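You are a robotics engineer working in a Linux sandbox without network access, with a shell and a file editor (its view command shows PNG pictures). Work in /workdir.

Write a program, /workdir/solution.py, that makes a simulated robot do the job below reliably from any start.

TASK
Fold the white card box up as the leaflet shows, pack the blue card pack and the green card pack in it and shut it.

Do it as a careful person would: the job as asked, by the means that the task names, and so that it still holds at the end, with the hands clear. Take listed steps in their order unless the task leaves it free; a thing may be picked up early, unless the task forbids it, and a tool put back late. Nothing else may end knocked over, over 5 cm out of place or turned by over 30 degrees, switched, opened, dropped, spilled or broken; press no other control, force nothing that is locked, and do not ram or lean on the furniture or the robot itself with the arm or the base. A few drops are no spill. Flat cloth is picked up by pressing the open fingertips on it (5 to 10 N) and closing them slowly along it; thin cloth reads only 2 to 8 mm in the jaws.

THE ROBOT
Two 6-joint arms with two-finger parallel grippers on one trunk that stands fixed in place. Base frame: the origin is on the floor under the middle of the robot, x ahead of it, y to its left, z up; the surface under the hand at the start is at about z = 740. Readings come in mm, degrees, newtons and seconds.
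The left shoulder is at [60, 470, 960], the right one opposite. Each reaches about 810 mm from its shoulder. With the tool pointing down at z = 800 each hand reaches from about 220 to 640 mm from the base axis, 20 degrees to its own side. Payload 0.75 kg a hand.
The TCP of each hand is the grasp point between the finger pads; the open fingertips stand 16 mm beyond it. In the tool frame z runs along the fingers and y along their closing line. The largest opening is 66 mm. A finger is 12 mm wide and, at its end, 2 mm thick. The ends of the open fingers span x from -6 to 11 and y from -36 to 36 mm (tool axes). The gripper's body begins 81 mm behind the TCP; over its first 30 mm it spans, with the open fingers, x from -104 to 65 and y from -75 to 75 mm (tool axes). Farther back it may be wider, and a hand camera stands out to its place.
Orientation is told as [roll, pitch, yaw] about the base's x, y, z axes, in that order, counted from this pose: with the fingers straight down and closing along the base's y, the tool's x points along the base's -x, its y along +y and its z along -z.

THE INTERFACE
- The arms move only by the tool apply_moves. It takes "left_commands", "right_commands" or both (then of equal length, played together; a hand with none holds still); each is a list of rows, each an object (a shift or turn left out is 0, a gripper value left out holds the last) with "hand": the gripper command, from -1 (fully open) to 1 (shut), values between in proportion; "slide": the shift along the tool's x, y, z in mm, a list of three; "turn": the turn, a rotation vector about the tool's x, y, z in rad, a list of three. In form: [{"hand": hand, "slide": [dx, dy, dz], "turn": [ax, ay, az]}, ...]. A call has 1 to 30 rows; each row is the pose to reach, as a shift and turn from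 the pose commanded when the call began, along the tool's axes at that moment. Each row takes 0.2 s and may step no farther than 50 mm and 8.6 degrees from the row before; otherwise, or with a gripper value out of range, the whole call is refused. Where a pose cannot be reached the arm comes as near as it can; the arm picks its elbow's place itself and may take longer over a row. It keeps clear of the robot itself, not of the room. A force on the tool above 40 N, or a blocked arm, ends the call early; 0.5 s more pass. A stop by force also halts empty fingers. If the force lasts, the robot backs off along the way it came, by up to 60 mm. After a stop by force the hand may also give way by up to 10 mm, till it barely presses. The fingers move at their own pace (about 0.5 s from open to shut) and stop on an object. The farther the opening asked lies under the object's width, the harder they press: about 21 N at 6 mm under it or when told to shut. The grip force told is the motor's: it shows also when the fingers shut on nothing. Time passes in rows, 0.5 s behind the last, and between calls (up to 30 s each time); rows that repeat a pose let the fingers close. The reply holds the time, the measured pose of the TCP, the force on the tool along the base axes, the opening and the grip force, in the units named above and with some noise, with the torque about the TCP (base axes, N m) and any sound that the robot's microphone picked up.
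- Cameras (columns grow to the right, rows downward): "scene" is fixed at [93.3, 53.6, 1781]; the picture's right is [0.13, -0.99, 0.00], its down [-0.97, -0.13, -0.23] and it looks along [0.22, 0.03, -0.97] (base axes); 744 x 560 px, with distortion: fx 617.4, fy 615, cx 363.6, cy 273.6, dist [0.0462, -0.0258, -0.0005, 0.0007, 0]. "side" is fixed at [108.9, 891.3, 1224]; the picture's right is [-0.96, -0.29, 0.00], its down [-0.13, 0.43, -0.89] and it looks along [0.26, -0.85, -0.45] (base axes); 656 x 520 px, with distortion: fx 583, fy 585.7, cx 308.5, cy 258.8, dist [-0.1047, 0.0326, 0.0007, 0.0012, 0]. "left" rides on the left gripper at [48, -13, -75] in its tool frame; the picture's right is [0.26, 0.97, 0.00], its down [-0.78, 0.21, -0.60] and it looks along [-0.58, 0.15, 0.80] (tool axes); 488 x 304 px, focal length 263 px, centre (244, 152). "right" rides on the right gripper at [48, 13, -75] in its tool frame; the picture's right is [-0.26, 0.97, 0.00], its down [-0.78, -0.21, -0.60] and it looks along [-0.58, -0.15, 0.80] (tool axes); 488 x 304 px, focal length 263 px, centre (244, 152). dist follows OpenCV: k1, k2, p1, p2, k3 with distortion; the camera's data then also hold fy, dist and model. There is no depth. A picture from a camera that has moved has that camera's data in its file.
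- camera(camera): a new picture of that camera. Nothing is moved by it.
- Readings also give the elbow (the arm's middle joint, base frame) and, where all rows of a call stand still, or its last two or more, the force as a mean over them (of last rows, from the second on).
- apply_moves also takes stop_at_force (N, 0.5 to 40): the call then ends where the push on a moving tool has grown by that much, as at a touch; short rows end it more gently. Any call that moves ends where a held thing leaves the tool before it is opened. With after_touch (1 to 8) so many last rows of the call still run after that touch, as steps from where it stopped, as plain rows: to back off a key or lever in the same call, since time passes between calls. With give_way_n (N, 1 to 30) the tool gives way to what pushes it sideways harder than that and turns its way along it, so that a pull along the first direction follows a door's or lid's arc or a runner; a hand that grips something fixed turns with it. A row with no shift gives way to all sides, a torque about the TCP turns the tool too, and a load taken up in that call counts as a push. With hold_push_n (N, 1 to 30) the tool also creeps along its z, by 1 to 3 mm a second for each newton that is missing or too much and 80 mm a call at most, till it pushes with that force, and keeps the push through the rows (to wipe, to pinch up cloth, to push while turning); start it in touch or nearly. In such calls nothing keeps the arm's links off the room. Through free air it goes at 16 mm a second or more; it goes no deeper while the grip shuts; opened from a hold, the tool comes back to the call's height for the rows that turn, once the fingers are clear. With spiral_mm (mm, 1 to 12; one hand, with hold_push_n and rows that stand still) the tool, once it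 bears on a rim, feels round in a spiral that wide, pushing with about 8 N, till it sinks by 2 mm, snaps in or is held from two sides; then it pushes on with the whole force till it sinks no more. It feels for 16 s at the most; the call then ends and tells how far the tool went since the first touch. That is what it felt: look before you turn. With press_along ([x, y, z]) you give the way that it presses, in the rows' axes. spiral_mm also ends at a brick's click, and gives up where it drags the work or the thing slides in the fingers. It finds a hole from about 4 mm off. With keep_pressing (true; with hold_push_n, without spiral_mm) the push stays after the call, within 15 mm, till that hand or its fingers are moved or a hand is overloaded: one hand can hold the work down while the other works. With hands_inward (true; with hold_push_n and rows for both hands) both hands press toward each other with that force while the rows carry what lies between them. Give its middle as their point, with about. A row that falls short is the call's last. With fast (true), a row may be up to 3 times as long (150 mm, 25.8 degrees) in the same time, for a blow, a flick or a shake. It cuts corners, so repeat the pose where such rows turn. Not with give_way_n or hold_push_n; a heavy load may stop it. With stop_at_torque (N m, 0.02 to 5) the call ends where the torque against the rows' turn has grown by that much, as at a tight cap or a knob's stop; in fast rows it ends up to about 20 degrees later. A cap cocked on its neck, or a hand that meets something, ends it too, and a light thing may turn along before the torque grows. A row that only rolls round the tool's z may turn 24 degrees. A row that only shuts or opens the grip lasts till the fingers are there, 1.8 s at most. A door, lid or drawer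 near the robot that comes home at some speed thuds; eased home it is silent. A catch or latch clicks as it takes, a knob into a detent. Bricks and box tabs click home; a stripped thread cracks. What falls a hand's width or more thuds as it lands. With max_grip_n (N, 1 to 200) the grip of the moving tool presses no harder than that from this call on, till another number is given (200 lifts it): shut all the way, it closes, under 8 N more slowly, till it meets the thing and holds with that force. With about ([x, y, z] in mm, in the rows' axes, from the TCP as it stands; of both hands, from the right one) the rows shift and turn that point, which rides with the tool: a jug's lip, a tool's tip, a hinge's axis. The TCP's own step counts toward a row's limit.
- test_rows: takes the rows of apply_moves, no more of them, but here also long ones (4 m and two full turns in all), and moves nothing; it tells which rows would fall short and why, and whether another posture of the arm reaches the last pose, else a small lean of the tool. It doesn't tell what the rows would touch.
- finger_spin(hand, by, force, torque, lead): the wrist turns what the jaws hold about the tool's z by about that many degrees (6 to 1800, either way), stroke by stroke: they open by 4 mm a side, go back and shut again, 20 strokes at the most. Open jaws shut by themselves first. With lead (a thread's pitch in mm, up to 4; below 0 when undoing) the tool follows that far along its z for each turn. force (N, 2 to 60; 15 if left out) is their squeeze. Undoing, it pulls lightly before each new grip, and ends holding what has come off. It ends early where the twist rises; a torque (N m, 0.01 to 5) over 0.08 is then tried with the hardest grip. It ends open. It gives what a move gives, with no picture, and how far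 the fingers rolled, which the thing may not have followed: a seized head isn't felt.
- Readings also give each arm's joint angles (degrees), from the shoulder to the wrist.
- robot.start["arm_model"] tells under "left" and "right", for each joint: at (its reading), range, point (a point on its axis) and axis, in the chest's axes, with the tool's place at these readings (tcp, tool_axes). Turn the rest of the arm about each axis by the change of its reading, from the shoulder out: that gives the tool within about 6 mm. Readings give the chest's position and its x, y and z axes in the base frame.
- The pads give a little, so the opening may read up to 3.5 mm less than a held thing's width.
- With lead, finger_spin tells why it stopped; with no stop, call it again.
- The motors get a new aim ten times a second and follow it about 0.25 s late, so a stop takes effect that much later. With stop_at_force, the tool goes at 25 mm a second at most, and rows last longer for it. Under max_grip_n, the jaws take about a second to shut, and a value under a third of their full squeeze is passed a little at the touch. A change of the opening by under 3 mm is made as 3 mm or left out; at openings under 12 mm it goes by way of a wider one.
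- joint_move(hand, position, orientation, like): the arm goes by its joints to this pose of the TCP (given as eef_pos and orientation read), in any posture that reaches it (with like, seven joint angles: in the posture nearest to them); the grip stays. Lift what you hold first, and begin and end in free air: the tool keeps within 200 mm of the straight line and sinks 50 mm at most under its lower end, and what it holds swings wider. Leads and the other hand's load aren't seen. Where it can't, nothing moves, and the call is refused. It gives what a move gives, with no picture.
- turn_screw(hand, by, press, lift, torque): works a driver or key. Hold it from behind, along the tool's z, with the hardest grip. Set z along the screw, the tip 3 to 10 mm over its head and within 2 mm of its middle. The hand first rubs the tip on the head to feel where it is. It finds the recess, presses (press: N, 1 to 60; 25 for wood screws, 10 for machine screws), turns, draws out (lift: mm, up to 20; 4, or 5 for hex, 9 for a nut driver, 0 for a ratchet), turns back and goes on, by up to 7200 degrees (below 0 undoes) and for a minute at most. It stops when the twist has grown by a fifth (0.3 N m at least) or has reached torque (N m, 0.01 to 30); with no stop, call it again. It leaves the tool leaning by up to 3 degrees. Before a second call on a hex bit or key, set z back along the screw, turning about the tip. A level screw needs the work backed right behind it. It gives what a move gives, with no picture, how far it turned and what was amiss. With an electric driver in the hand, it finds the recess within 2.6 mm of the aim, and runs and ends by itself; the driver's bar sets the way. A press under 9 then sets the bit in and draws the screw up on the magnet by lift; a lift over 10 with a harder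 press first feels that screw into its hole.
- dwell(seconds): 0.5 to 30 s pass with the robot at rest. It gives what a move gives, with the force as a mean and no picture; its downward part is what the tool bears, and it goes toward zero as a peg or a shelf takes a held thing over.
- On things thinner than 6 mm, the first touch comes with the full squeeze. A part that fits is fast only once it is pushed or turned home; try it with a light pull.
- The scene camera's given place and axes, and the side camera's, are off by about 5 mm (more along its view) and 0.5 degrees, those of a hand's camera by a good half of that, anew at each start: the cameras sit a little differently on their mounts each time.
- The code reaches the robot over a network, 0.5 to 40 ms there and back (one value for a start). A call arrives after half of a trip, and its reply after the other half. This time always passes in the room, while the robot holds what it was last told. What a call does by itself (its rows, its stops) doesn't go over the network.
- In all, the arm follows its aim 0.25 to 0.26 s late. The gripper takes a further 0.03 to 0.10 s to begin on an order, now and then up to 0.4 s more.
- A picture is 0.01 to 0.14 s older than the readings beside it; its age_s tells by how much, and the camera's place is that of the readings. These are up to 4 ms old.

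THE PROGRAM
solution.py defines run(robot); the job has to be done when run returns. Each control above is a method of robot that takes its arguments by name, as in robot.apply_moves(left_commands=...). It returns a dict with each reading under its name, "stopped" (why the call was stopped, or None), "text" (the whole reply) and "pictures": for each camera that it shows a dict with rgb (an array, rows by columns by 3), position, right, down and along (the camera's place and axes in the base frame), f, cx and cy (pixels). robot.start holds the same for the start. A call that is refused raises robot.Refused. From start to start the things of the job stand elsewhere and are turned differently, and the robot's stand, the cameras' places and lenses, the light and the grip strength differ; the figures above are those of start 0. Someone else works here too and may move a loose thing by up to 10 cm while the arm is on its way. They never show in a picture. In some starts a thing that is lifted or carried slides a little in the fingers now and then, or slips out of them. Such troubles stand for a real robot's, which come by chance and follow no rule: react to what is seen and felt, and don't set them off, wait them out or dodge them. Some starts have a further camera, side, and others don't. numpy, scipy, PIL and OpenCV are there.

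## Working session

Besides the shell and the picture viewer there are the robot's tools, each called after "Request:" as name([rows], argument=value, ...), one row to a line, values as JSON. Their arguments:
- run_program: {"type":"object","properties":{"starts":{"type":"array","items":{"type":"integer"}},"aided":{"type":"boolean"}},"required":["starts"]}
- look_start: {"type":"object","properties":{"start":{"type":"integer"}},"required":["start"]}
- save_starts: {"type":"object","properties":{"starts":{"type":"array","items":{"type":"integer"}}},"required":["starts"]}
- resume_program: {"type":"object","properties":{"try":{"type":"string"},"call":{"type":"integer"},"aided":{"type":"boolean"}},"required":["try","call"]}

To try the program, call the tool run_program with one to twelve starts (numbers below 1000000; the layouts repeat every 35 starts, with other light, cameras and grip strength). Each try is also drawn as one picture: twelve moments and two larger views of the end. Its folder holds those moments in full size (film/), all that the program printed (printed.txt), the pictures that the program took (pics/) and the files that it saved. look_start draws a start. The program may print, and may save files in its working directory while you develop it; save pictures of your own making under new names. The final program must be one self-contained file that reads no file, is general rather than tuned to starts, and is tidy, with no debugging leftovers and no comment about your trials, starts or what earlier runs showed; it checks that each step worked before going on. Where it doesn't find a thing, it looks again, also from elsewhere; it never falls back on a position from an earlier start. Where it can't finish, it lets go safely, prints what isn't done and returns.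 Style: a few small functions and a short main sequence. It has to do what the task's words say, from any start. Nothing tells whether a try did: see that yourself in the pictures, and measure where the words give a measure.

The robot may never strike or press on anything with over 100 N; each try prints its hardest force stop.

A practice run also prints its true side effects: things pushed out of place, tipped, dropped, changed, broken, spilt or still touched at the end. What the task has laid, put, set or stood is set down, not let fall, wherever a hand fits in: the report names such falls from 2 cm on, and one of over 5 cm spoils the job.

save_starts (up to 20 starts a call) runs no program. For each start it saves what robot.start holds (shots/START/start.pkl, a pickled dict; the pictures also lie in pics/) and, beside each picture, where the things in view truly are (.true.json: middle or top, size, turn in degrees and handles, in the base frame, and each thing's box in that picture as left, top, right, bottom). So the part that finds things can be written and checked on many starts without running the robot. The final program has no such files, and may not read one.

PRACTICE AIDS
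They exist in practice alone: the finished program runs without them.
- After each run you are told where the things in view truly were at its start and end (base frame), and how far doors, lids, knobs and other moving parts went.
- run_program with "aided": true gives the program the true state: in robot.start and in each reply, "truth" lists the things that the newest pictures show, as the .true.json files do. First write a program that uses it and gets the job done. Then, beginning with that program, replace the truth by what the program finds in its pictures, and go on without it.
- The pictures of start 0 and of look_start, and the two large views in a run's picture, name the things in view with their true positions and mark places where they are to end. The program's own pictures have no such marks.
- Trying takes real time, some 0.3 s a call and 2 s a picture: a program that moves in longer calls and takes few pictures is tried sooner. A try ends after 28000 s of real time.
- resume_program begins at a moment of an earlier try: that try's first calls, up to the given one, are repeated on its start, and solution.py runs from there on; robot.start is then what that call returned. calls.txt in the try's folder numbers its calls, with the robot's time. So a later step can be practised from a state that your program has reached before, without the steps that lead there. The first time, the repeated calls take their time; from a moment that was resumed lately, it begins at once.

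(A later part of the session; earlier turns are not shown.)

```bash
cd /workdir && wc -l src/*.py dev/*.py && cat dev/hooks.py && cat dev/log.sh dev/build.sh dev/x9.py
```

```text
   248 src/a_core.py
   289 src/b_vision.py
   144 src/b_zbox.py
    99 src/c_setup.py
   277 src/d_fold.py
   129 src/e_lid.py
    92 src/f_pack.py
    71 src/g_main.py
    37 dev/boxdata.py
    27 dev/calfit.py
    42 dev/dry.py
    20 dev/env.py
    40 dev/fingerfit.py
    63 dev/flatfit.py
   110 dev/hooks.py
    17 dev/ident.py
    33 dev/kin.py
    97 dev/lib0.py
    18 dev/mont.py
    20 dev/test_find.py
     7 dev/tr.py
    16 dev/vis0.py
    23 dev/x1.py
    28 dev/x2.py
    22 dev/x3.py
    11 dev/x4.py
     6 dev/x5.py
    12 dev/x6.py
    29 dev/x7.py
    15 dev/x8.py
    17 dev/x9.py
  2059 total


# ================================================================ development hooks
import pickle, glob, os, json
np.set_printoptions(suppress=True, precision=1, linewidth=220)
SH = {'white card box': 'box', 'wall top': 'rim', 'front wall': 'F', 'inner wall': 'in', 'right front ear': 'eFF', 'left front ear': 'eNF', 'right back ear': 'eFB', 'left back ear': 'eNB',
      'lid': 'lid', 'right side': 'SF', 'left side': 'SN', 'back wall': 'B', 'right lid wing': 'wF', 'left lid wing': 'wN', 'lid flap': 'flap'}
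ORDER = 'SF SN eFF eNF eFB eNB F rim in B lid wF wN flap'.split()
TRUTH = {}
def note(*a):
    with open('log.txt', 'a') as f: print(*a, file=f)
def boxpts(x0, x1, y0, y1, z0, z1, d=8):
    g = np.stack(np.meshgrid(*[np.linspace(a, b, int((b - a) / d) + 2) for a, b in ((x0, x1), (y0, y1), (z0, z1))]), -1).reshape(-1, 3)
    return g[((g == [x0, y0, z0]) | (g == [x1, y1, z1])).any(1)]
BODY = np.concatenate([boxpts(-33, 35, -75, 75, -108, -76), boxpts(-108, -58, -22, 22, -143, -95), boxpts(-58, 22, -16, 16, -135, -108), boxpts(-30, 30, -38, 38, -200, -130)]) - TIP
def hand_points(arm, width):
    s = 13 if arm.name == 'right' else -13
    P = [BODY, boxpts(42, 66, s - 11, s + 13, -95, -69) - TIP]
    for z in np.arange(0, 93, 4.0):
        x0, x1 = np.interp(z, [0, 66, 75, 92], [-4.8, -28, -20, -20]), np.interp(z, [0, 26, 55, 64, 75, 92], [4.9, 10.3, 19, 28, 20, 20])
        y0, y1 = 0.09 * min(z, 70), np.interp(z, [0, 26, 50, 70], [1.5, 12.2, 21, 25])
        for sg in (1, -1): P.append([(x, sg * (width / 2 + y), -z) for x in np.linspace(x0, x1, 5) for y in (y0, (y0 + y1) / 2, y1)])
    return np.concatenate(P)
def clearance(rig, poses=None, widths=None):
    from scipy.spatial import cKDTree
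    P = [apply(poses[i] if poses else a.pose, hand_points(a, widths[i] if widths else a.width)) for i, a in enumerate(rig.arms)]
    out = {'hands': cKDTree(P[0]).query(P[1])[0].min()}
    for p, n in zip(P, 'LR'):
        out[n + 'plate'] = np.hypot(np.maximum(p[:, 0] - 176, 0), np.maximum(np.abs(p[:, 2] - 808) - 26, 0)).min()
        out[n + 'leaf'] = np.maximum((495 - p[:, 0]) * 0.81 + (p[:, 2] - 740) * 0.59, -115 - p[:, 1]).min()
        out[n + 'table'] = p[:len(BODY) + 60, 2].min() - 740
    return out
class Spy:
    def __init__(s, robot): s.r = robot; s.start = robot.start; s.Refused = robot.Refused; s.t = robot.start.get('t', 0); s.n = 0; s.seen = {}; s.take(robot.start)
    def take(s, r):
        if 't' in r: s.t = r['t']; s.seen = {}; s.last = {k: v for k, v in r.items() if k not in ('pictures', 'truth')}
        for t in r.get('truth', []):
            k = SH.get(t['name'].replace('white card box ', ''), t['name']); TRUTH[k] = s.seen[k] = t
    def __getattr__(s, name):
        def call(**kw):
            r = getattr(s.r, name)(**kw); s.n += 1; s.take(r)
            if name != 'camera':
                extra = [l for l in r['text'].split('\n') if not l.startswith(('t:', 'left_', 'right_', 'chest', 'stops so')) and 'joints allow' not in l]
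                if extra: note('   !! call', s.n, str(extra)[:330])
            return r
        return call
def angles(rig):
    s = rig.robot.seen; o = ''
    if 'box' in s: o = 'box%s %.0f t%.0f ' % (np.array(s['box']['centre']).astype(int), s['box']['yaw'], s['box'].get('tilt', 0))
    return o + ' '.join('%s=%.0f' % (k, s[k]['now']) for k in ORDER if k in s and abs(s[k]['now']) > 0.9)
def show(rig, tag, *arms, cams=(), frame=None):
    for c in cams:
        if c in rig.cameras: rig.look(c)
    F = np.linalg.inv(frame) if frame is not None else pose((0, 0, -740))
    o = '%d %s' % (rig.robot.n, tag)
    for a in arms:
        o += ' %s%s e%s F%s w%.0f' % (a.name[0].upper(), (F @ a.pose)[:3, 3], F[:3, :3] @ (a.pose - a.goal)[:3, 3], a.force.round().astype(int), a.width)
    note(o, '|', angles(rig))
_send = Rig.send
def send(rig, *a):
    ok = _send(rig, *a)
    c = {k: int(v) for k, v in clearance(rig).items() if v < 8}
    if c: note('   near', rig.robot.n, c)
    with open('trace.pkl', 'ab') as f:
        pickle.dump(dict(n=rig.robot.n, t=rig.robot.t, truth=dict(rig.robot.seen), moved=[x.name for x in a[0]], **{x.name: {k: getattr(x, k) for k in 'joints zero goal_joints drag trim push force width goal pose command'.split()} for x in rig.arms}), f)
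    return ok
Rig.send = send
SAVED = {}
_look = Rig.look
def look(rig, name):
    v = _look(rig, name); v.n = rig.robot.n
    with open('views.pkl', 'ab') as f:
        pickle.dump(dict(n=v.n, name=name, white=v.white, backdrop=np.packbits(v.camera.backdrop) if np.any(v.camera.backdrop) and not SAVED.get(name) and not SAVED.update({name: 1}) else None, frame=v.frame, carrier=v.carrier, truth=dict(rig.robot.seen), arms=[(a.joints + a.zero, a.width) for a in rig.arms]), f)
    return v
Rig.look = look
def checkpoint(rig, tag, **extra):
    r = rig.robot.dwell(seconds=0.5)
    d = dict(arms=[dict(a.__dict__) for a in rig.arms], cameras={k: (c.mount, c.white, c.backdrop) for k, c in rig.cameras.items()}, extra=extra, n=rig.robot.n, truth=TRUTH, more={k: v for k, v in rig.__dict__.items() if k not in ('robot', 'arms', 'left', 'right', 'cameras', 'views')})
    import gzip; pickle.dump(d, gzip.open('cp_%.1f_%.1f_%.1f.pkz' % (r['t'], r['left_eef_pos'][0], r['right_eef_pos'][0]), 'wb'))
    note('CHECKPOINT', tag, 'call', rig.robot.n, 't', r['t'])
def begin(robot):
    import gzip
    spy = Spy(robot); r = robot.start
    if r['t'] == 0: return Rig(spy), None
    d = next(d for f in glob.glob('/workdir/runs/%s/cp_*.pkz' % RESUME[0]) if (d := pickle.load(gzip.open(f, 'rb')))['n'] == int(RESUME[1])); note('resumed', RESUME)
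    rig = Rig.__new__(Rig); rig.views = []; rig.__dict__.update(d['more']); rig.robot = spy; spy.n = d['n']; rig.adrift = True
    for k, v in d['truth'].items(): TRUTH.setdefault(k, v)
    rig.left, rig.right = rig.arms = Arm.__new__(Arm), Arm.__new__(Arm)
    for a, s in zip(rig.arms, d['arms']): a.opening = OPEN; a.__dict__.update(s); a.read(r)
    rig.cameras = {k: Camera(getattr(rig, k, None)) for k in d['cameras']}
    for k, c in rig.cameras.items(): c.mount, c.white, c.backdrop = d['cameras'][k]
    return rig, d['extra']
def true_place(rig):
    b = TRUTH['box']; ys = [b['yaw']]
    if 'B' in rig.robot.seen: ys.append(np.degrees(np.arctan2(TRUTH['B']['axis'][1], TRUTH['B']['axis'][0])))
    return np.array([b['centre'][0], b['centre'][1], np.mean(ys)]) + getattr(rig, 'offset', 0)
LONG = dict(SF='far side', SN='near side', eFF='far front ear', eNF='near front ear', eFB='far back ear', eNB='near back ear', F='front', rim='rim', B='back', lid='lid', wF='far wing', wN='near wing', flap='flap'); LONG['in'] = 'inner'
def compare(rig, box):
    o = '%d observe %s' % (rig.robot.n, box.place)
    s = rig.robot.seen
    if 'box' in s and hasattr(rig, 'offset'): o += ' err%s' % (box.place - true_place(rig))
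    note(o, ' '.join('%s:%.0f%s' % (k, box.state[LONG[k]], '/%.0f' % s[k]['now'] if k in s else '') for k in ORDER if abs(box.state[LONG[k]] - LAST.get(k, 0)) > 5 or k in s and abs(box.state[LONG[k]] - s[k]['now']) > 7))
    LAST.update({k: box.state[LONG[k]] for k in ORDER})
LAST = {}
def compare_pack(rig, colour, place, tag=''):
    t = rig.robot.seen.get(colour + ' card pack')
    if place is None: return note(rig.robot.n, 'pack', colour, tag, 'not found')
    if tag or np.abs(place - LAST.get(colour, 0))[:2].max() > 6:
        note(rig.robot.n, 'pack', colour, tag, place, 'err%s' % ((place - (*t['centre'][:2], t['yaw']) - rig.offset + 90) % 180 - 90) if t else '')
    LAST[colour] = place
#!/bin/bash
# log of a run, naming each angle only where it changed
cd /workdir; python3 - "$@" <<'Q'
import sys,glob,re
runs=sorted(glob.glob('runs/*')); last=runs[-1][5:8]
pat=sys.argv[1] if len(sys.argv)>1 else ''
keep=sys.argv[2] if len(sys.argv)>2 else 'observe|FAIL|fail|!!|calib|offset|end|RETRY|pack|aside'
lo,hi=map(int,sys.argv[3:5]) if len(sys.argv)>4 else (0,9999)
for r in [r for r in runs if (r[5:8]==last and r.endswith('start'+pat if pat else '')) or (pat and r.endswith('/'+pat))]:
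    print('=====',r); seen={}; n=0; fits=[]; cps=[]
    def f(m):
        k,v=m[1],int(m[2]); o=seen.get(k,0)
        if abs(v-o)<2: return ''
        seen[k]=v; return m[0]
    def g(m):
        v=[int(x) for x in re.findall(r'-?\d+',m[0])]; o=seen.get('box',[0]*5)
        if max(abs(a-b) for a,b in zip(v,o))<2: return ''
        seen['box']=v; return m[0]
    for l in open(r+'/log.txt'):
        if m:=re.match(r'\d+',l): n=int(m[0])
        if l.startswith('   fit'): fits.append(float(l.split()[1])); continue
        if l.startswith('CHECK'): cps.append(l.split()[-3]); continue
        if re.search(keep,l) and lo<=n<=hi: print(re.sub(r' +',' ',re.sub(r'box\[[^\]]*\] \S+ t\d+',g,re.sub(r' (\w+)=(-?\d+)',f,l.rstrip()))).replace('observe ',''))
    print('checkpoints',*cps,'least fit',min(fits,default=0))
Q
#!/bin/bash
# dev/build.sh experiment.py [number of steps] [run to resume] [call]
cd /workdir; (cat src/[a-y]_*.py dev/hooks.py $1; echo "COUNT = ${2:-99}; RESUME = '$3', '$4'") > solution.py; python3 -m py_compile solution.py
def run(robot):
    rig, st = begin(robot); box = None
    try:
        if st is None:
            note('calib cameras', list(rig.cameras))
            if round(robot.start['left_eef_pos'][0] * 10) % 2: rig.cameras.pop('side', None); note('calib without side')
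            box = find_box(rig); st = dict(state=box.state, next=0)
            if 'box' in TRUTH: rig.offset = box.place - true_place(rig); rig.offset[2] = 0; note('offset', rig.offset)
            checkpoint(rig, 'calibrated', **st)
        box = Box((0, 0, 0)); box.state = st['state']
        if st['next']: observe(rig, box)
        for i in range(st['next'], min(len(STEPS), st['next'] + COUNT)):
            do_step(rig, box, *STEPS[i][1:])
            checkpoint(rig, STEPS[i][0], state=box.state, next=i + 1)
        rig.robot.dwell(seconds=10); show(rig, 'end')
    except Failed as e:
        note('FAILED', e); show(rig, 'failed', *rig.arms, cams=['side', 'scene'])
```

```bash
cd /workdir && cat src/e_lid.py src/g_main.py
```

```text
# ---------------------------------------------------------------- the lid

def carry(rig, box, place):
    """Take the tray by a side wall and draw it over the table."""
    grip = take_side(rig, box, rig.right)
    rig.move({rig.right: [on_table(*stop) @ grip for stop in np.linspace(box.place, place, 4)]}, 70, rest=2)
    rig.settle(rig.right, within=3)
    let_go(rig, rig.right)


def on_lid(box, arm, tilt, back, lid, radius, flap=None):
    """Fingertips on the outside of the lid, or else of its flap, for these angles of the creases."""
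    spot = np.array([0, radius, -5])
    if flap is not None:
        spot = (0, 138, 0) + rotation("x", flap) @ (0, radius, -3)
    spot = rotation("x", back) @ ((0, 58, 0) + rotation("x", lid) @ spot)
    return box.frame @ tool(*(spot + (20, 74.1, CARD / 2)), facing(arm), tilt)


def raise_back(rig, box, edge):
    """Push the back wall upright, with the left fingers under the lid, which ends at edge."""
    left = rig.left
    for way in ((12, 30), (50, 70), (87,)):
        rig.move({left: [on_lid(box, left, 58, back, 10, edge - 150 - back / 12) for back in way]}, 70, rest=2)
        show(rig, 'over', left, frame=box.frame)


def fold_back(rig, box):
    left, right = rig.arms
    bring_box(rig, box, HOME, carry)
    get_under(rig, box, left, 20, 319)
    raise_back(rig, box, 319)
    rig.move({left: [box.frame @ tool(20, y, z, -90, 55) for y, z in ((220, 170), (350, 110))]}, 200)
    let_go(rig, right)


def lay_lid_open(rig, box):
    """Lay the lid back on the table, where its wings can be folded."""
    left, right = rig.arms
    take_side(rig, box, right)
    way = [box.frame @ tool(*rotation("x", back) @ (-30, 120, 6) + (0, 74, 0), -90, 15) for back in (60, 45, 25, 0)]
    travel(rig, {left: box.frame @ tool(-30, 170, 260, -90, 55)}, 260, {left: 24})
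    rig.move({left: way}, 80)
    rig.move({}, pushes={left: (0, 0, -8)})
    rig.wait(12)
    show(rig, 'laid', left, frame=box.frame)
    let_go(rig, right)


def fold_wing(rig, box, side):
    left, right = rig.arms
    bring_box(rig, box, (338, -190, 0) if side > 0 else (360, -190, -7), carry)
    crease = Crease(box, left, 82 * side, 230, 90 - 90 * side, 49, -90, 30)
    hold(rig, box, right, -35 * side, 200, 26, 30)
    pry_up(rig, crease, right)
    lift_off(rig, right)
    hold(rig, box, right, -35 * side, 158, 16, 30)
    fold_over(rig, crease, right, 147)
    lift_off(rig, right)


def fold_flap(rig, box):
    left, right = rig.arms
    get_under(rig, box, left, 20, 319)
    let_go(rig, right)
    hold(rig, box, right, 0, 205, 24, 40)
    show(rig, 'held', left, frame=box.frame)
    for way in ((30, 45), (60, 85), (115,)):
        rig.move({left: [on_lid(box, left, 58, 0, 0, 35, flap) for flap in way]}, 30, pushes={left: (0, -5, 0)})
        show(rig, 'flap', left, frame=box.frame)
    rig.wait(8)
    rig.move({left: on_lid(box, left, 55, 0, 0, 45, 35)}, pushes={left: (0, 0, 0)})


def astride_hinge(box, lid, tilt, opening):
    """The left hand with its upper finger on the lid and its lower one behind the back wall."""
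    spot = rotation("x", 90 + lid) @ (0, 48, -CARD / 2) + (0, 74.1, 58 + CARD / 2)
    return box.frame @ tool(*spot, -90, tilt, 90, -opening / 2)


def swing_lid(rig, box):
    """Raise the back and bring the lid over the tray, which the right hand keeps from sliding."""
    left, right = rig.arms
    if box.state["back"] + box.state["lid"] < 45:
        bring_box(rig, box, HOME, carry)
        get_under(rig, box, left, 20, 271)
        let_go(rig, right)
    else:
        travel(rig, {left: box.frame @ tool(20, 270, 20, -90, 55)}, widths={left: 24})
    before, against = [box.frame @ tool(0, y, 28, 90, 56) for y in (-100, -79)]
    travel(rig, {right: before}, widths={right: OPEN})
    rig.move({right: against}, 40)
    raise_back(rig, box, 271)
    rig.move({left: astride_hinge(box, -3, 58, 20)}, 40, widths={left: 20})
    show(rig, 'spun', left, frame=box.frame)
    for way in ([(5, 56), (25, 50)], [(45, 45), (62, 41)]):
        rig.move({left: [astride_hinge(box, *stop, 59) for stop in way]}, 25, widths={left: 59}, pushes={left: (0, -3, -2), right: (0, 3, 0)}, rest=2)
        show(rig, 'lid', left, right, frame=box.frame)
    rig.wait(6)
    show(rig, 'lid over', left, frame=box.frame)


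def tuck_flap(rig, box):
    left, right = rig.arms
    round_flap = [box.frame @ tool(10, -120, z, 90, 52) for z in (45, 135)]
    rig.move({right: round_flap + [on_lid(box, right, 50, 90, 60, 28, 20)]}, 80, widths={right: 40}, pushes={right: (0, 0, 0), left: (0, 0, -2)})
    show(rig, 'right up', right, left, frame=box.frame)
    for lid, flap, radius, push in ((62, 70, 30, 0), (62, 90, 28, 2), (63, 110, 26, 4), (70, 107, 22, 4), (78, 102, 18, 4)):
        rig.move({right: on_lid(box, right, 52, 90, lid, radius, flap), left: astride_hinge(box, lid, 41, 59)}, 20,
                 pushes={right: (0, push, 0), left: (0, -push, -5)}, rest=2)
        show(rig, 'tuck', right, left, frame=box.frame)
    rig.move({right: [shifted(right.goal, y=-20, z=4), shifted(right.goal, y=-20, z=45)]}, 50, pushes={right: (0, 0, 0), left: (0, 0, -5)})
    show(rig, 'released', right, frame=box.frame)


def shut_lid(rig, box):
    left, right = rig.arms
    if box.state["back"] + box.state["lid"] < 163:
        swing_lid(rig, box)
        tuck_flap(rig, box)
    rig.move({right: [on_lid(box, right, 45, 90, lid, 120) for lid in (64, 80, 89)]}, 30, rest=2)
    show(rig, 'down', right, frame=box.frame)
    rig.move({}, pushes={right: (0, 0, -2), left: (0, 0, 0)}, rest=4)
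    show(rig, 'press', right, frame=box.frame)
    rig.move({left: left.goal @ pose((0, 6, -40))})
    rig.wait(10)
    show(rig, 'pressed', right, frame=box.frame)


# ---------------------------------------------------------------- the job

# What is done, how, and for the panels concerned the least and the likely angle that it leaves.
STEPS = [
    ("raise the far side", partial(raise_side, side=1), {"far side": (70, 82)}),
    ("raise the near side", partial(raise_side, side=-1), {"near side": (70, 82)}),
    ("fold the back ears in", partial(fold_ears, end=1), {"far back ear": (70, 88), "near back ear": (70, 88)}),
    ("fold the front ears in", partial(fold_ears, end=-1), {"far front ear": (70, 88), "near front ear": (70, 88)}),
    ("raise the front", raise_front, {"front": (30, 51), "rim": (0, 23)}),
    ("roll the front in and lock its tabs", roll_front, {name: (60, TRAY[name]) for name in TRAY} | {"front": (80, 90)}),
    ("square the back ears", square_ears, {"far back ear": (80, 92), "near back ear": (80, 92)}),
    ("raise the back", fold_back, {"back": (18, 32)}),
    ("lay the lid open", lay_lid_open, {"back": (-10, 3)}),
    ("fold the far wing in", partial(fold_wing, side=1), {"far wing": (70, 90)}),
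    ("fold the near wing in", partial(fold_wing, side=-1), {"near wing": (70, 90)}),
    ("fold the flap in", fold_flap, {"flap": (45, 68), "back": (-10, 8)}),
    ("pack the blue pack", partial(stow_pack, colour="blue"), {}),
    ("pack the green pack", partial(stow_pack, colour="green"), {}),
    ("shut the lid", shut_lid, {"back": (80, 90), "lid": (84, 92), "flap": (-180, 87)}),
]


def release(rig):
    """Set down a pack that is still in a hand, then open both hands and stop pressing."""
    for arm in rig.arms:
        if arm.opening == 0 and arm.width > 40:
            with suppress(Failed):
                rig.move({arm: lowered(arm.goal, 5)}, 25, stop_at_force=15)
    rig.move({}, widths={arm: max(arm.width + 6, 30) if arm.width < 60 else OPEN for arm in rig.arms},
             pushes={arm: (0, 0, 0) for arm in rig.arms}, rest=3, max_grip_n=200)
    lift_off(rig, *rig.arms, height=120)


def do_step(rig, box, action, angles):
    """Do one step and look whether it has worked; try again if it has not."""
    for _ in range(4):
        try:
            if not box.state["flap"]:
                for colour in SLOTS:
                    slide_pack_aside(rig, box, colour)
            action(rig, box)
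            trouble = None
        except Failed as reason:
            trouble = reason
            release(rig)
        observe(rig, box, {name: likely for name, (_, likely) in angles.items()})
        wrong = [name for name, (least, _) in angles.items() if box.state[name] < least]
        if not wrong and not (trouble and not angles):
            if "inner" in angles:
                box.state |= TRAY
                observe(rig, box)
            return
        note('RETRY', trouble, wrong)
    raise Failed(trouble or "not folded far enough: " + ", ".join(wrong))


def run(robot):
    rig, left_to_do = Rig(robot), list(STEPS)
    try:
        box = find_box(rig)
        while left_to_do:
            do_step(rig, box, *left_to_do[0][1:])
            left_to_do.pop(0)
        print("The box is folded, packed and shut.")
    except (Failed, robot.Refused) as reason:
        print(f"Stopped ({reason}). Not done: " + "; ".join(step[0] for step in left_to_do))
        with suppress(Failed, robot.Refused):
            release(rig)
            park(rig)
```

```bash
cd /workdir && sed -i "s/'chest', 'stops so'))/'chest', 'stops so', 'head pan'))/" dev/hooks.py && dev/log.sh 47 '.' 370 510 | grep -v "head pan" | cut -c1-220 | head -90; dev/log.sh '' 'RETRY|FAIL' | head -40
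```

```text
===== runs/053_start47
370 gripped R[ 324.7 -420. 0.7] e[-2.3 -1. -3.3] F[0 0 2] w54 | box[369 -14 741] 0 t0 SN=90 eNF=90 F=90 rim=94 in=85 wF=93 wN=90 flap=69
373 set R[387.6 -2.6 3.6] e[-3. 0.7 -3.1] F[0 1 4] w54 | SF=90 eFB=92 eNB=94 B=7
378 [359.6 -11.1 -0.1] err[-1. -0.8 -0.1]
378 pack blue [389. -3. 90.] err[0.4 0.3 0. ]
378 [359.6 -11.1 -0.1] err[-1. -0.8 -0.1]
382 pack green close [332. 522. 120.] err[-2.6 -4.7 0. ]
386 gripped L[328.8 521.6 3.6] e[-3.2 -0.4 -0.4] F[-1 0 1] w54 | 
 !! call 387 ['stopped in row 5 (left hand): the held thing left the tool; the commanded pose is now the measured one']
395 [359.6 -11.1 -0.1] err[-1. -0.8 -0.1]
RETRY the pack is not in the fingers []
398 pack green close [333. 521. 120.] err[-2.6 -4.7 -1. ]
402 gripped L[331.3 520.9 1.6] e[-1.7 -0.1 -2.4] F[-1 0 2] w54 | 
405 set L[325.6 -1.8 6.2] e[-3. 1.3 -0.5] F[-1 2 7] w54 | box[367 -14 741] 0 t0
410 [355.4 -11.7 -0. ] err[-0.2 -1.4 -0. ]
410 pack green [325. 0. 90.] err[1.4 0.3 0. ]
410 [355.4 -11.7 -0. ] err[-0.2 -1.4 -0. ]
413 side taken R[ 86.7 -10.6 31.7] e[ 0.3 -0.6 -0.3] F[0 0 3] w2 | box[365 -14 741] 0 t0
415 lifted R[72.9 -9.4 75.7] e[ 0. 0.6 -2.9] F[ 4 4 -3] w2 | box[361 -14 764] 0 t15
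417 under L[ 21.2 257.6 8.9] e[ 1.2 0.6 -0.1] F[-1 1 2] w24 R[ 84.8 -10. 31.5] e[-1.6 -0. -0.5] F[-4 -5 20] w2 | box[362 -14 741] 0 t0 B=10
421 over L[ 18.7 219.3 101.7] e[-1.3 1. -1. ] F[ 0 0 -3] w24 | B=36 lid=3
422 over L[ 19.7 120.6 166.9] e[-0.3 1.7 -1.5] F[ 0 1 -2] w24 | B=71 lid=7
423 over L[ 19.8 68.7 172. ] e[-0.2 0.5 -0.8] F[-2 2 0] w24 | B=88
424 spun L[-0.2 83.6 98.3] e[-0.2 0.4 -0.4] F[0 0 2] w20 | lid=5
425 lid L[ 0.5 74.2 80.3] e[ 0.5 0.2 -0.6] F[ 0 3 -1] w59 R[ 0.2 -77.7 28.6] e[0.2 1.3 0.6] F[-1 -4 2] w66 | B=90 lid=24
426 lid L[ 0.5 53.9 65.4] e[ 0.5 -0.7 1.7] F[-2 4 3] w59 R[ 0.2 -77.7 28.6] e[0.2 1.3 0.6] F[-1 -3 2] w66 | lid=59
427 lid over L[ 0.5 53.9 65.4] e[ 0.5 -0.7 1.7] F[-1 3 2] w59 | 
428 right up R[ 19.1 -71.7 137.9] e[-0.9 0.8 1.8] F[-2 -2 1] w40 L[ 0.6 53.7 65. ] e[ 0.6 -0.9 1.3] F[-2 2 4] w60 | 
429 tuck R[ 20.5 -71.5 107.1] e[0.5 0.5 0.8] F[1 0 2] w40 L[ 0.4 54.4 62.4] e[ 0.4 -0.2 -1.3] F[0 1 4] w60 | lid=62
430 tuck R[ 19.6 -64.5 101.1] e[-0.4 -1. 0.2] F[-3 -4 2] w40 L[ 0.4 54. 61.7] e[ 0.4 -0.6 -2. ] F[0 2 3] w60 | flap=81
431 tuck R[ 21.1 -55.9 99.9] e[ 1.1 -0.9 3.4] F[-3 -7 3] w40 L[-0.4 55.1 58.4] e[-0.4 0.9 -4.5] F[-2 6 3] w60 | eFB=90 eNB=90 B=86 lid=73 flap=85
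432 tuck R[ 22.5 -55.7 97.9] e[ 2.5 4. 13.1] F[ -4 -11 15] w40 L[ 0.2 54.7 57.4] e[ 0.2 3. -0.3] F[-4 13 10] w60 | box[364 -15 741] 0 t0
433 tuck R[ 26.2 -67.6 73.7] e[ 6.2 -3.7 3.7] F[ 0 -9 8] w40 L[ 2.3 49.9 56.8] e[2.3 0.2 5.5] F[-8 17 18] w61 | box[365 -17 741] 0 t0 B=90 lid=69 flap=98
434 released R[ 20.7 -82. 115.2] e[0.7 1.8 0.1] F[ 1 0 -2] w40 | box[366 -20 741] 0 t0 lid=76 flap=69
435 down R[ 21.7 -42.5 73.3] e[1.7 3.3 6.9] F[1 1 5] w40 | lid=86 flap=38
436 press R[ 21.4 -43.2 71.8] e[1.4 2.5 5.3] F[0 1 7] w40 | flap=33
438 pressed R[ 21.3 -43.4 71.2] e[1.3 2.4 4.8] F[0 1 6] w40 | flap=29
441 [356.7 -17.7 -0. ] err[-0.9 -1.4 -0. ] B:40 lid:57/50 wF:87 flap:72
RETRY None ['back', 'lid']
445 over L[ 21.7 218.8 103.3] e[1.7 0.4 0.6] F[ 0 0 -2] w24 | B=48 lid=50 flap=50
446 over L[ 20.6 118. 172.9] e[ 0.6 -0.9 4.5] F[-1 1 0] w24 | 
447 over L[ 20.7 68.1 174.2] e[ 0.7 -0.1 1.4] F[-2 2 1] w24 | B=55 lid=54
448 spun L[-0.7 82.9 98.6] e[-0.7 -0.3 -0.1] F[0 0 2] w21 | B=58 lid=59
449 lid L[12.6 78.4 91.4] e[12.6 4.4 10.6] F[-3 12 8] w59 R[ 7.7 -83.4 28.2] e[ 7.7 -4.4 0.2] F[-1 -9 1] w66 | box[377 -28 741] -2 t0 eFB=97 eNB=96 B=62
 !! call 450 ['stopped in row 8 (left hand): the force on the tool passed its limit at 40 N (the readings are from after the stop); the commanded pose is now the measured one']
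457 [387.9 -45.8 -3.3] err[ -0.7 -11.5 0.7] flap:82
RETRY stopped in row 8 (left hand): the force on the tool passed its limit at 40 N (the readings are from after the stop); the commanded pose is now the measured one ['back', 'lid']
461 over L[ 20. 216.7 102.3] e[ 0. -1.7 -0.4] F[ 0 0 -2] w24 | box[397 -38 741] -4 t0 eFB=92 eNB=94 B=51 lid=52 wN=88
462 over L[ 21.5 119. 168.1] e[ 1.5 0.1 -0.3] F[-3 2 1] w24 | 
463 over L[ 20.4 67.7 173.6] e[ 0.4 -0.5 0.8] F[-2 2 1] w24 | B=57 lid=55
464 spun L[ 3.7 83.8 100.5] e[3.7 0.5 1.8] F[1 1 3] w21 | box[397 -44 741] -4 t0 B=59 lid=60
465 lid L[12.3 80.6 89.3] e[12.3 6.6 8.5] F[-3 12 10] w59 R[ 4.8 -82.4 27.5] e[ 4.8 -3.4 -0.5] F[-2 -7 1] w66 | box[405 -55 741] -5 t0 eFB=99 eNB=98 B=62
466 lid L[33.4 70.4 91.2] e[33.4 15.7 27.5] F[-7 22 24] w59 R[ 14.8 -92.2 25.8] e[ 14.8 -13.2 -2.2] F[ -2 -14 1] w66 | box[423 -67 741] -7 t0 eFB=108 eNB=105 B=64 lid=58
467 lid over L[32.7 65.8 91.8] e[32.7 11.2 28.1] F[-3 16 22] w60 | eFB=111 eNB=112 B=67 lid=56 wN=86
468 right up R[ 19.1 -72. 135.4] e[-0.9 0.5 -0.7] F[-3 -2 0] w40 L[ 9.8 57.5 67.4] e[9.8 2.9 3.7] F[1 2 2] w59 | box[410 -92 741] -3 t0 eFB=108 eNB=109
469 tuck R[ 19.4 -71.7 107.1] e[-0.6 0.4 0.8] F[0 0 1] w40 L[ 7.7 59.2 63.9] e[7.7 4.6 0.2] F[1 2 5] w59 | 
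470 tuck R[ 17. -60. 101.8] e[-3. 3.6 1. ] F[-3 -2 1] w40 L[ 2.3 56.7 60.7] e[ 2.3 2.1 -3. ] F[-1 4 4] w59 | box[408 -97 741] -2 t0 eFB=100 eNB=107
471 tuck R[ 11.4 -47.5 98.7] e[-8.6 7.5 2.1] F[-2 -2 1] w40 L[-4.7 50.5 59.9] e[-4.7 -3.7 -3.1] F[-1 3 2] w59 | box[ 404 -103 741] 0 t0 eFB=94 eNB=104
472 tuck R[ 11.3 -51. 86.3] e[-8.7 8.7 1.6] F[0 0 1] w40 L[-3.5 47.5 57.7] e[-3.5 -4.2 0. ] F[-2 4 6] w59 | box[ 404 -107 741] 0 t0
473 tuck R[ 11.6 -54.9 73. ] e[-8.4 9. 3. ] F[1 0 1] w40 L[-2.6 45.4 57. ] e[-2.6 -4.3 5.7] F[-3 6 10] w59 | box[ 405 -109 741] 0 t0 B=69
474 released R[ 22.6 -84.6 113.2] e[ 1.5 -0.8 -1.8] F[ 0 1 -2] w40 | box[ 405 -113 741] 0 t0 eNB=98 B=67
475 down R[ 19.8 -43.6 67. ] e[-0.2 2.2 0.6] F[1 0 1] w40 | box[ 406 -115 741] -1 t0 eFB=92 eNB=94 lid=51
476 press R[ 18.4 -44.9 64.3] e[-1.6 0.9 -2.2] F[1 1 1] w40 | 
478 pressed R[ 18.4 -45. 64.3] e[-1.6 0.8 -2.1] F[1 0 1] w40 | B=50
481 [ 397.5 -118.3 -0.9] err[-0.1 -7. 0.1] wN:84/86 flap:60/50
RETRY None ['back', 'lid']
485 over L[ 18.9 218.5 103.1] e[-1.1 0.2 0.4] F[ 1 0 -3] w24 | 
486 over L[ 19.6 118.5 168.7] e[-0.4 -0.4 0.3] F[-3 2 1] w24 | 
487 over L[ 20.6 67.6 172.4] e[ 0.6 -0.7 -0.4] F[-3 3 1] w24 | B=56 lid=55
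488 spun L[ 2.5 85.1 101.1] e[2.5 1.8 2.4] F[0 2 4] w21 | box[ 406 -118 741] -1 t0 B=58 lid=59
489 lid L[14.1 80.8 92.7] e[14.1 6.8 11.8] F[-4 14 13] w59 R[ 6.5 -84.1 29.2] e[ 6.5 -5.1 1.2] F[-1 -8 2] w66 | box[ 416 -129 741] -2 t0 B=61 lid=57
490 lid L[39.4 69. 95. ] e[39.4 14.4 31.3] F[-7 22 22] w59 R[ 15.3 -96. 27.8] e[ 15.3 -17. -0.2] F[ -2 -14 2] w66 | box[ 438 -142 741] -5 t0 wN=84
491 lid over L[38.5 65.2 95.7] e[38.5 10.6 32. ] F[-2 16 20] w60 | B=66 lid=54 wN=82
492 right up R[ 19.7 -73.1 136.6] e[-0.3 -0.7 0.4] F[-2 -2 1] w40 L[ 8.8 56. 67.5] e[8.8 1.4 3.7] F[0 2 4] w59 | box[ 422 -169 741] -1 t0
493 tuck R[ 19.2 -72.6 105.8] e[-0.8 -0.6 -0.5] F[0 0 1] w40 L[ 5.9 58.3 61.9] e[ 5.9 3.7 -1.9] F[0 2 4] w59 | 
494 tuck R[ 15.8 -59.6 102.5] e[-4.2 4. 1.7] F[-3 -1 1] w40 L[ 0.4 55.5 58.6] e[ 0.4 0.9 -5.2] F[-1 3 3] w59 | box[ 420 -175 741] 1 t0
495 tuck R[ 11.9 -46.6 97.9] e[-8.1 8.4 1.3] F[-2 -2 1] w40 L[-6.7 51.3 57.4] e[-6.7 -2.9 -5.6] F[-2 3 1] w59 | box[ 417 -180 741] 2 t0
496 tuck R[ 13.8 -50.8 85.7] e[-6.2 8.9 1. ] F[1 0 1] w40 L[-6.3 48. 54.9] e[-6.3 -3.7 -2.8] F[-1 3 3] w59 | box[ 417 -185 741] 2 t0
497 tuck R[ 13.8 -54.8 72.7] e[-6.2 9. 2.7] F[0 0 1] w40 L[-6.6 46.8 48.2] e[-6.6 -2.9 -3.1] F[-2 5 4] w59 | box[ 418 -190 741] 3 t0 B=64
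498 released R[ 21.7 -84.4 113.8] e[ 1.4 -0.5 -1.2] F[ 0 1 -2] w40 | 
499 down R[ 19.2 -45. 66.5] e[-0.8 0.8 0.1] F[1 0 1] w40 | lid=52
500 press R[ 18.4 -46.7 63.6] e[-1.6 -0.9 -2.8] F[0 0 1] w40 | 
502 pressed R[ 18.4 -46.7 63.6] e[-1.6 -0.9 -2.8] F[0 0 1] w40 | B=51
505 [ 409.6 -189.7 2.5] err[ 0.1 -2.4 0.5] eNB:82/94 wF:81/92 flap:51/50
RETRY None ['back', 'lid']
FAILED not folded far enough: back, lid
507 failed L[381. 517. 192.3] e[ 1. -3. 2.3] F[3 1 0] w59 R[ 378.1 -471.1 191.1] e[-1.9 -1.1 1.1] F[ 2 0 -2] w40 | 
checkpoints 35 75 110 154 180 201 227 247 262 273 304 334 352 379 411 least fit 0.81
===== runs/053_start35
checkpoints 33 70 101 135 154 174 199 218 238 248 276 304 321 341 356 386 least fit 0.89
===== runs/053_start39
checkpoints 33 67 94 123 142 162 186 205 219 229 257 285 302 323 338 368 least fit 0.82
===== runs/053_start41
checkpoints 35 69 97 129 149 170 197 217 232 243 274 305 323 346 361 392 least fit 0.96
===== runs/053_start44
RETRY None ['near back ear']
RETRY None ['near back ear']
checkpoints 35 75 109 165 185 206 230 250 265 276 307 337 355 377 392 423 least fit 0.92
===== runs/053_start47
RETRY the pack is not in the fingers []
RETRY None ['back', 'lid']
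RETRY stopped in row 8 (left hand): the force on the tool passed its limit at 40 N (the readings are from after the stop); the commanded pose is now the measured one ['back', 'lid']
RETRY None ['back', 'lid']
RETRY None ['back', 'lid']
FAILED not folded far enough: back, lid
checkpoints 35 75 110 154 180 201 227 247 262 273 304 334 352 379 411 least fit 0.81
===== runs/053_start48
RETRY the pack is not in the fingers []
checkpoints 35 75 110 142 162 183 208 228 243 254 284 317 335 358 391 422 least fit 0.91
===== runs/053_start50
checkpoints 35 82 116 148 168 189 214 234 249 260 291 321 339 361 377 408 least fit 0.84
===== runs/053_start55
checkpoints 33 75 101 130 149 169 194 213 227 237 265 293 310 333 348 378 least fit 0.96
```

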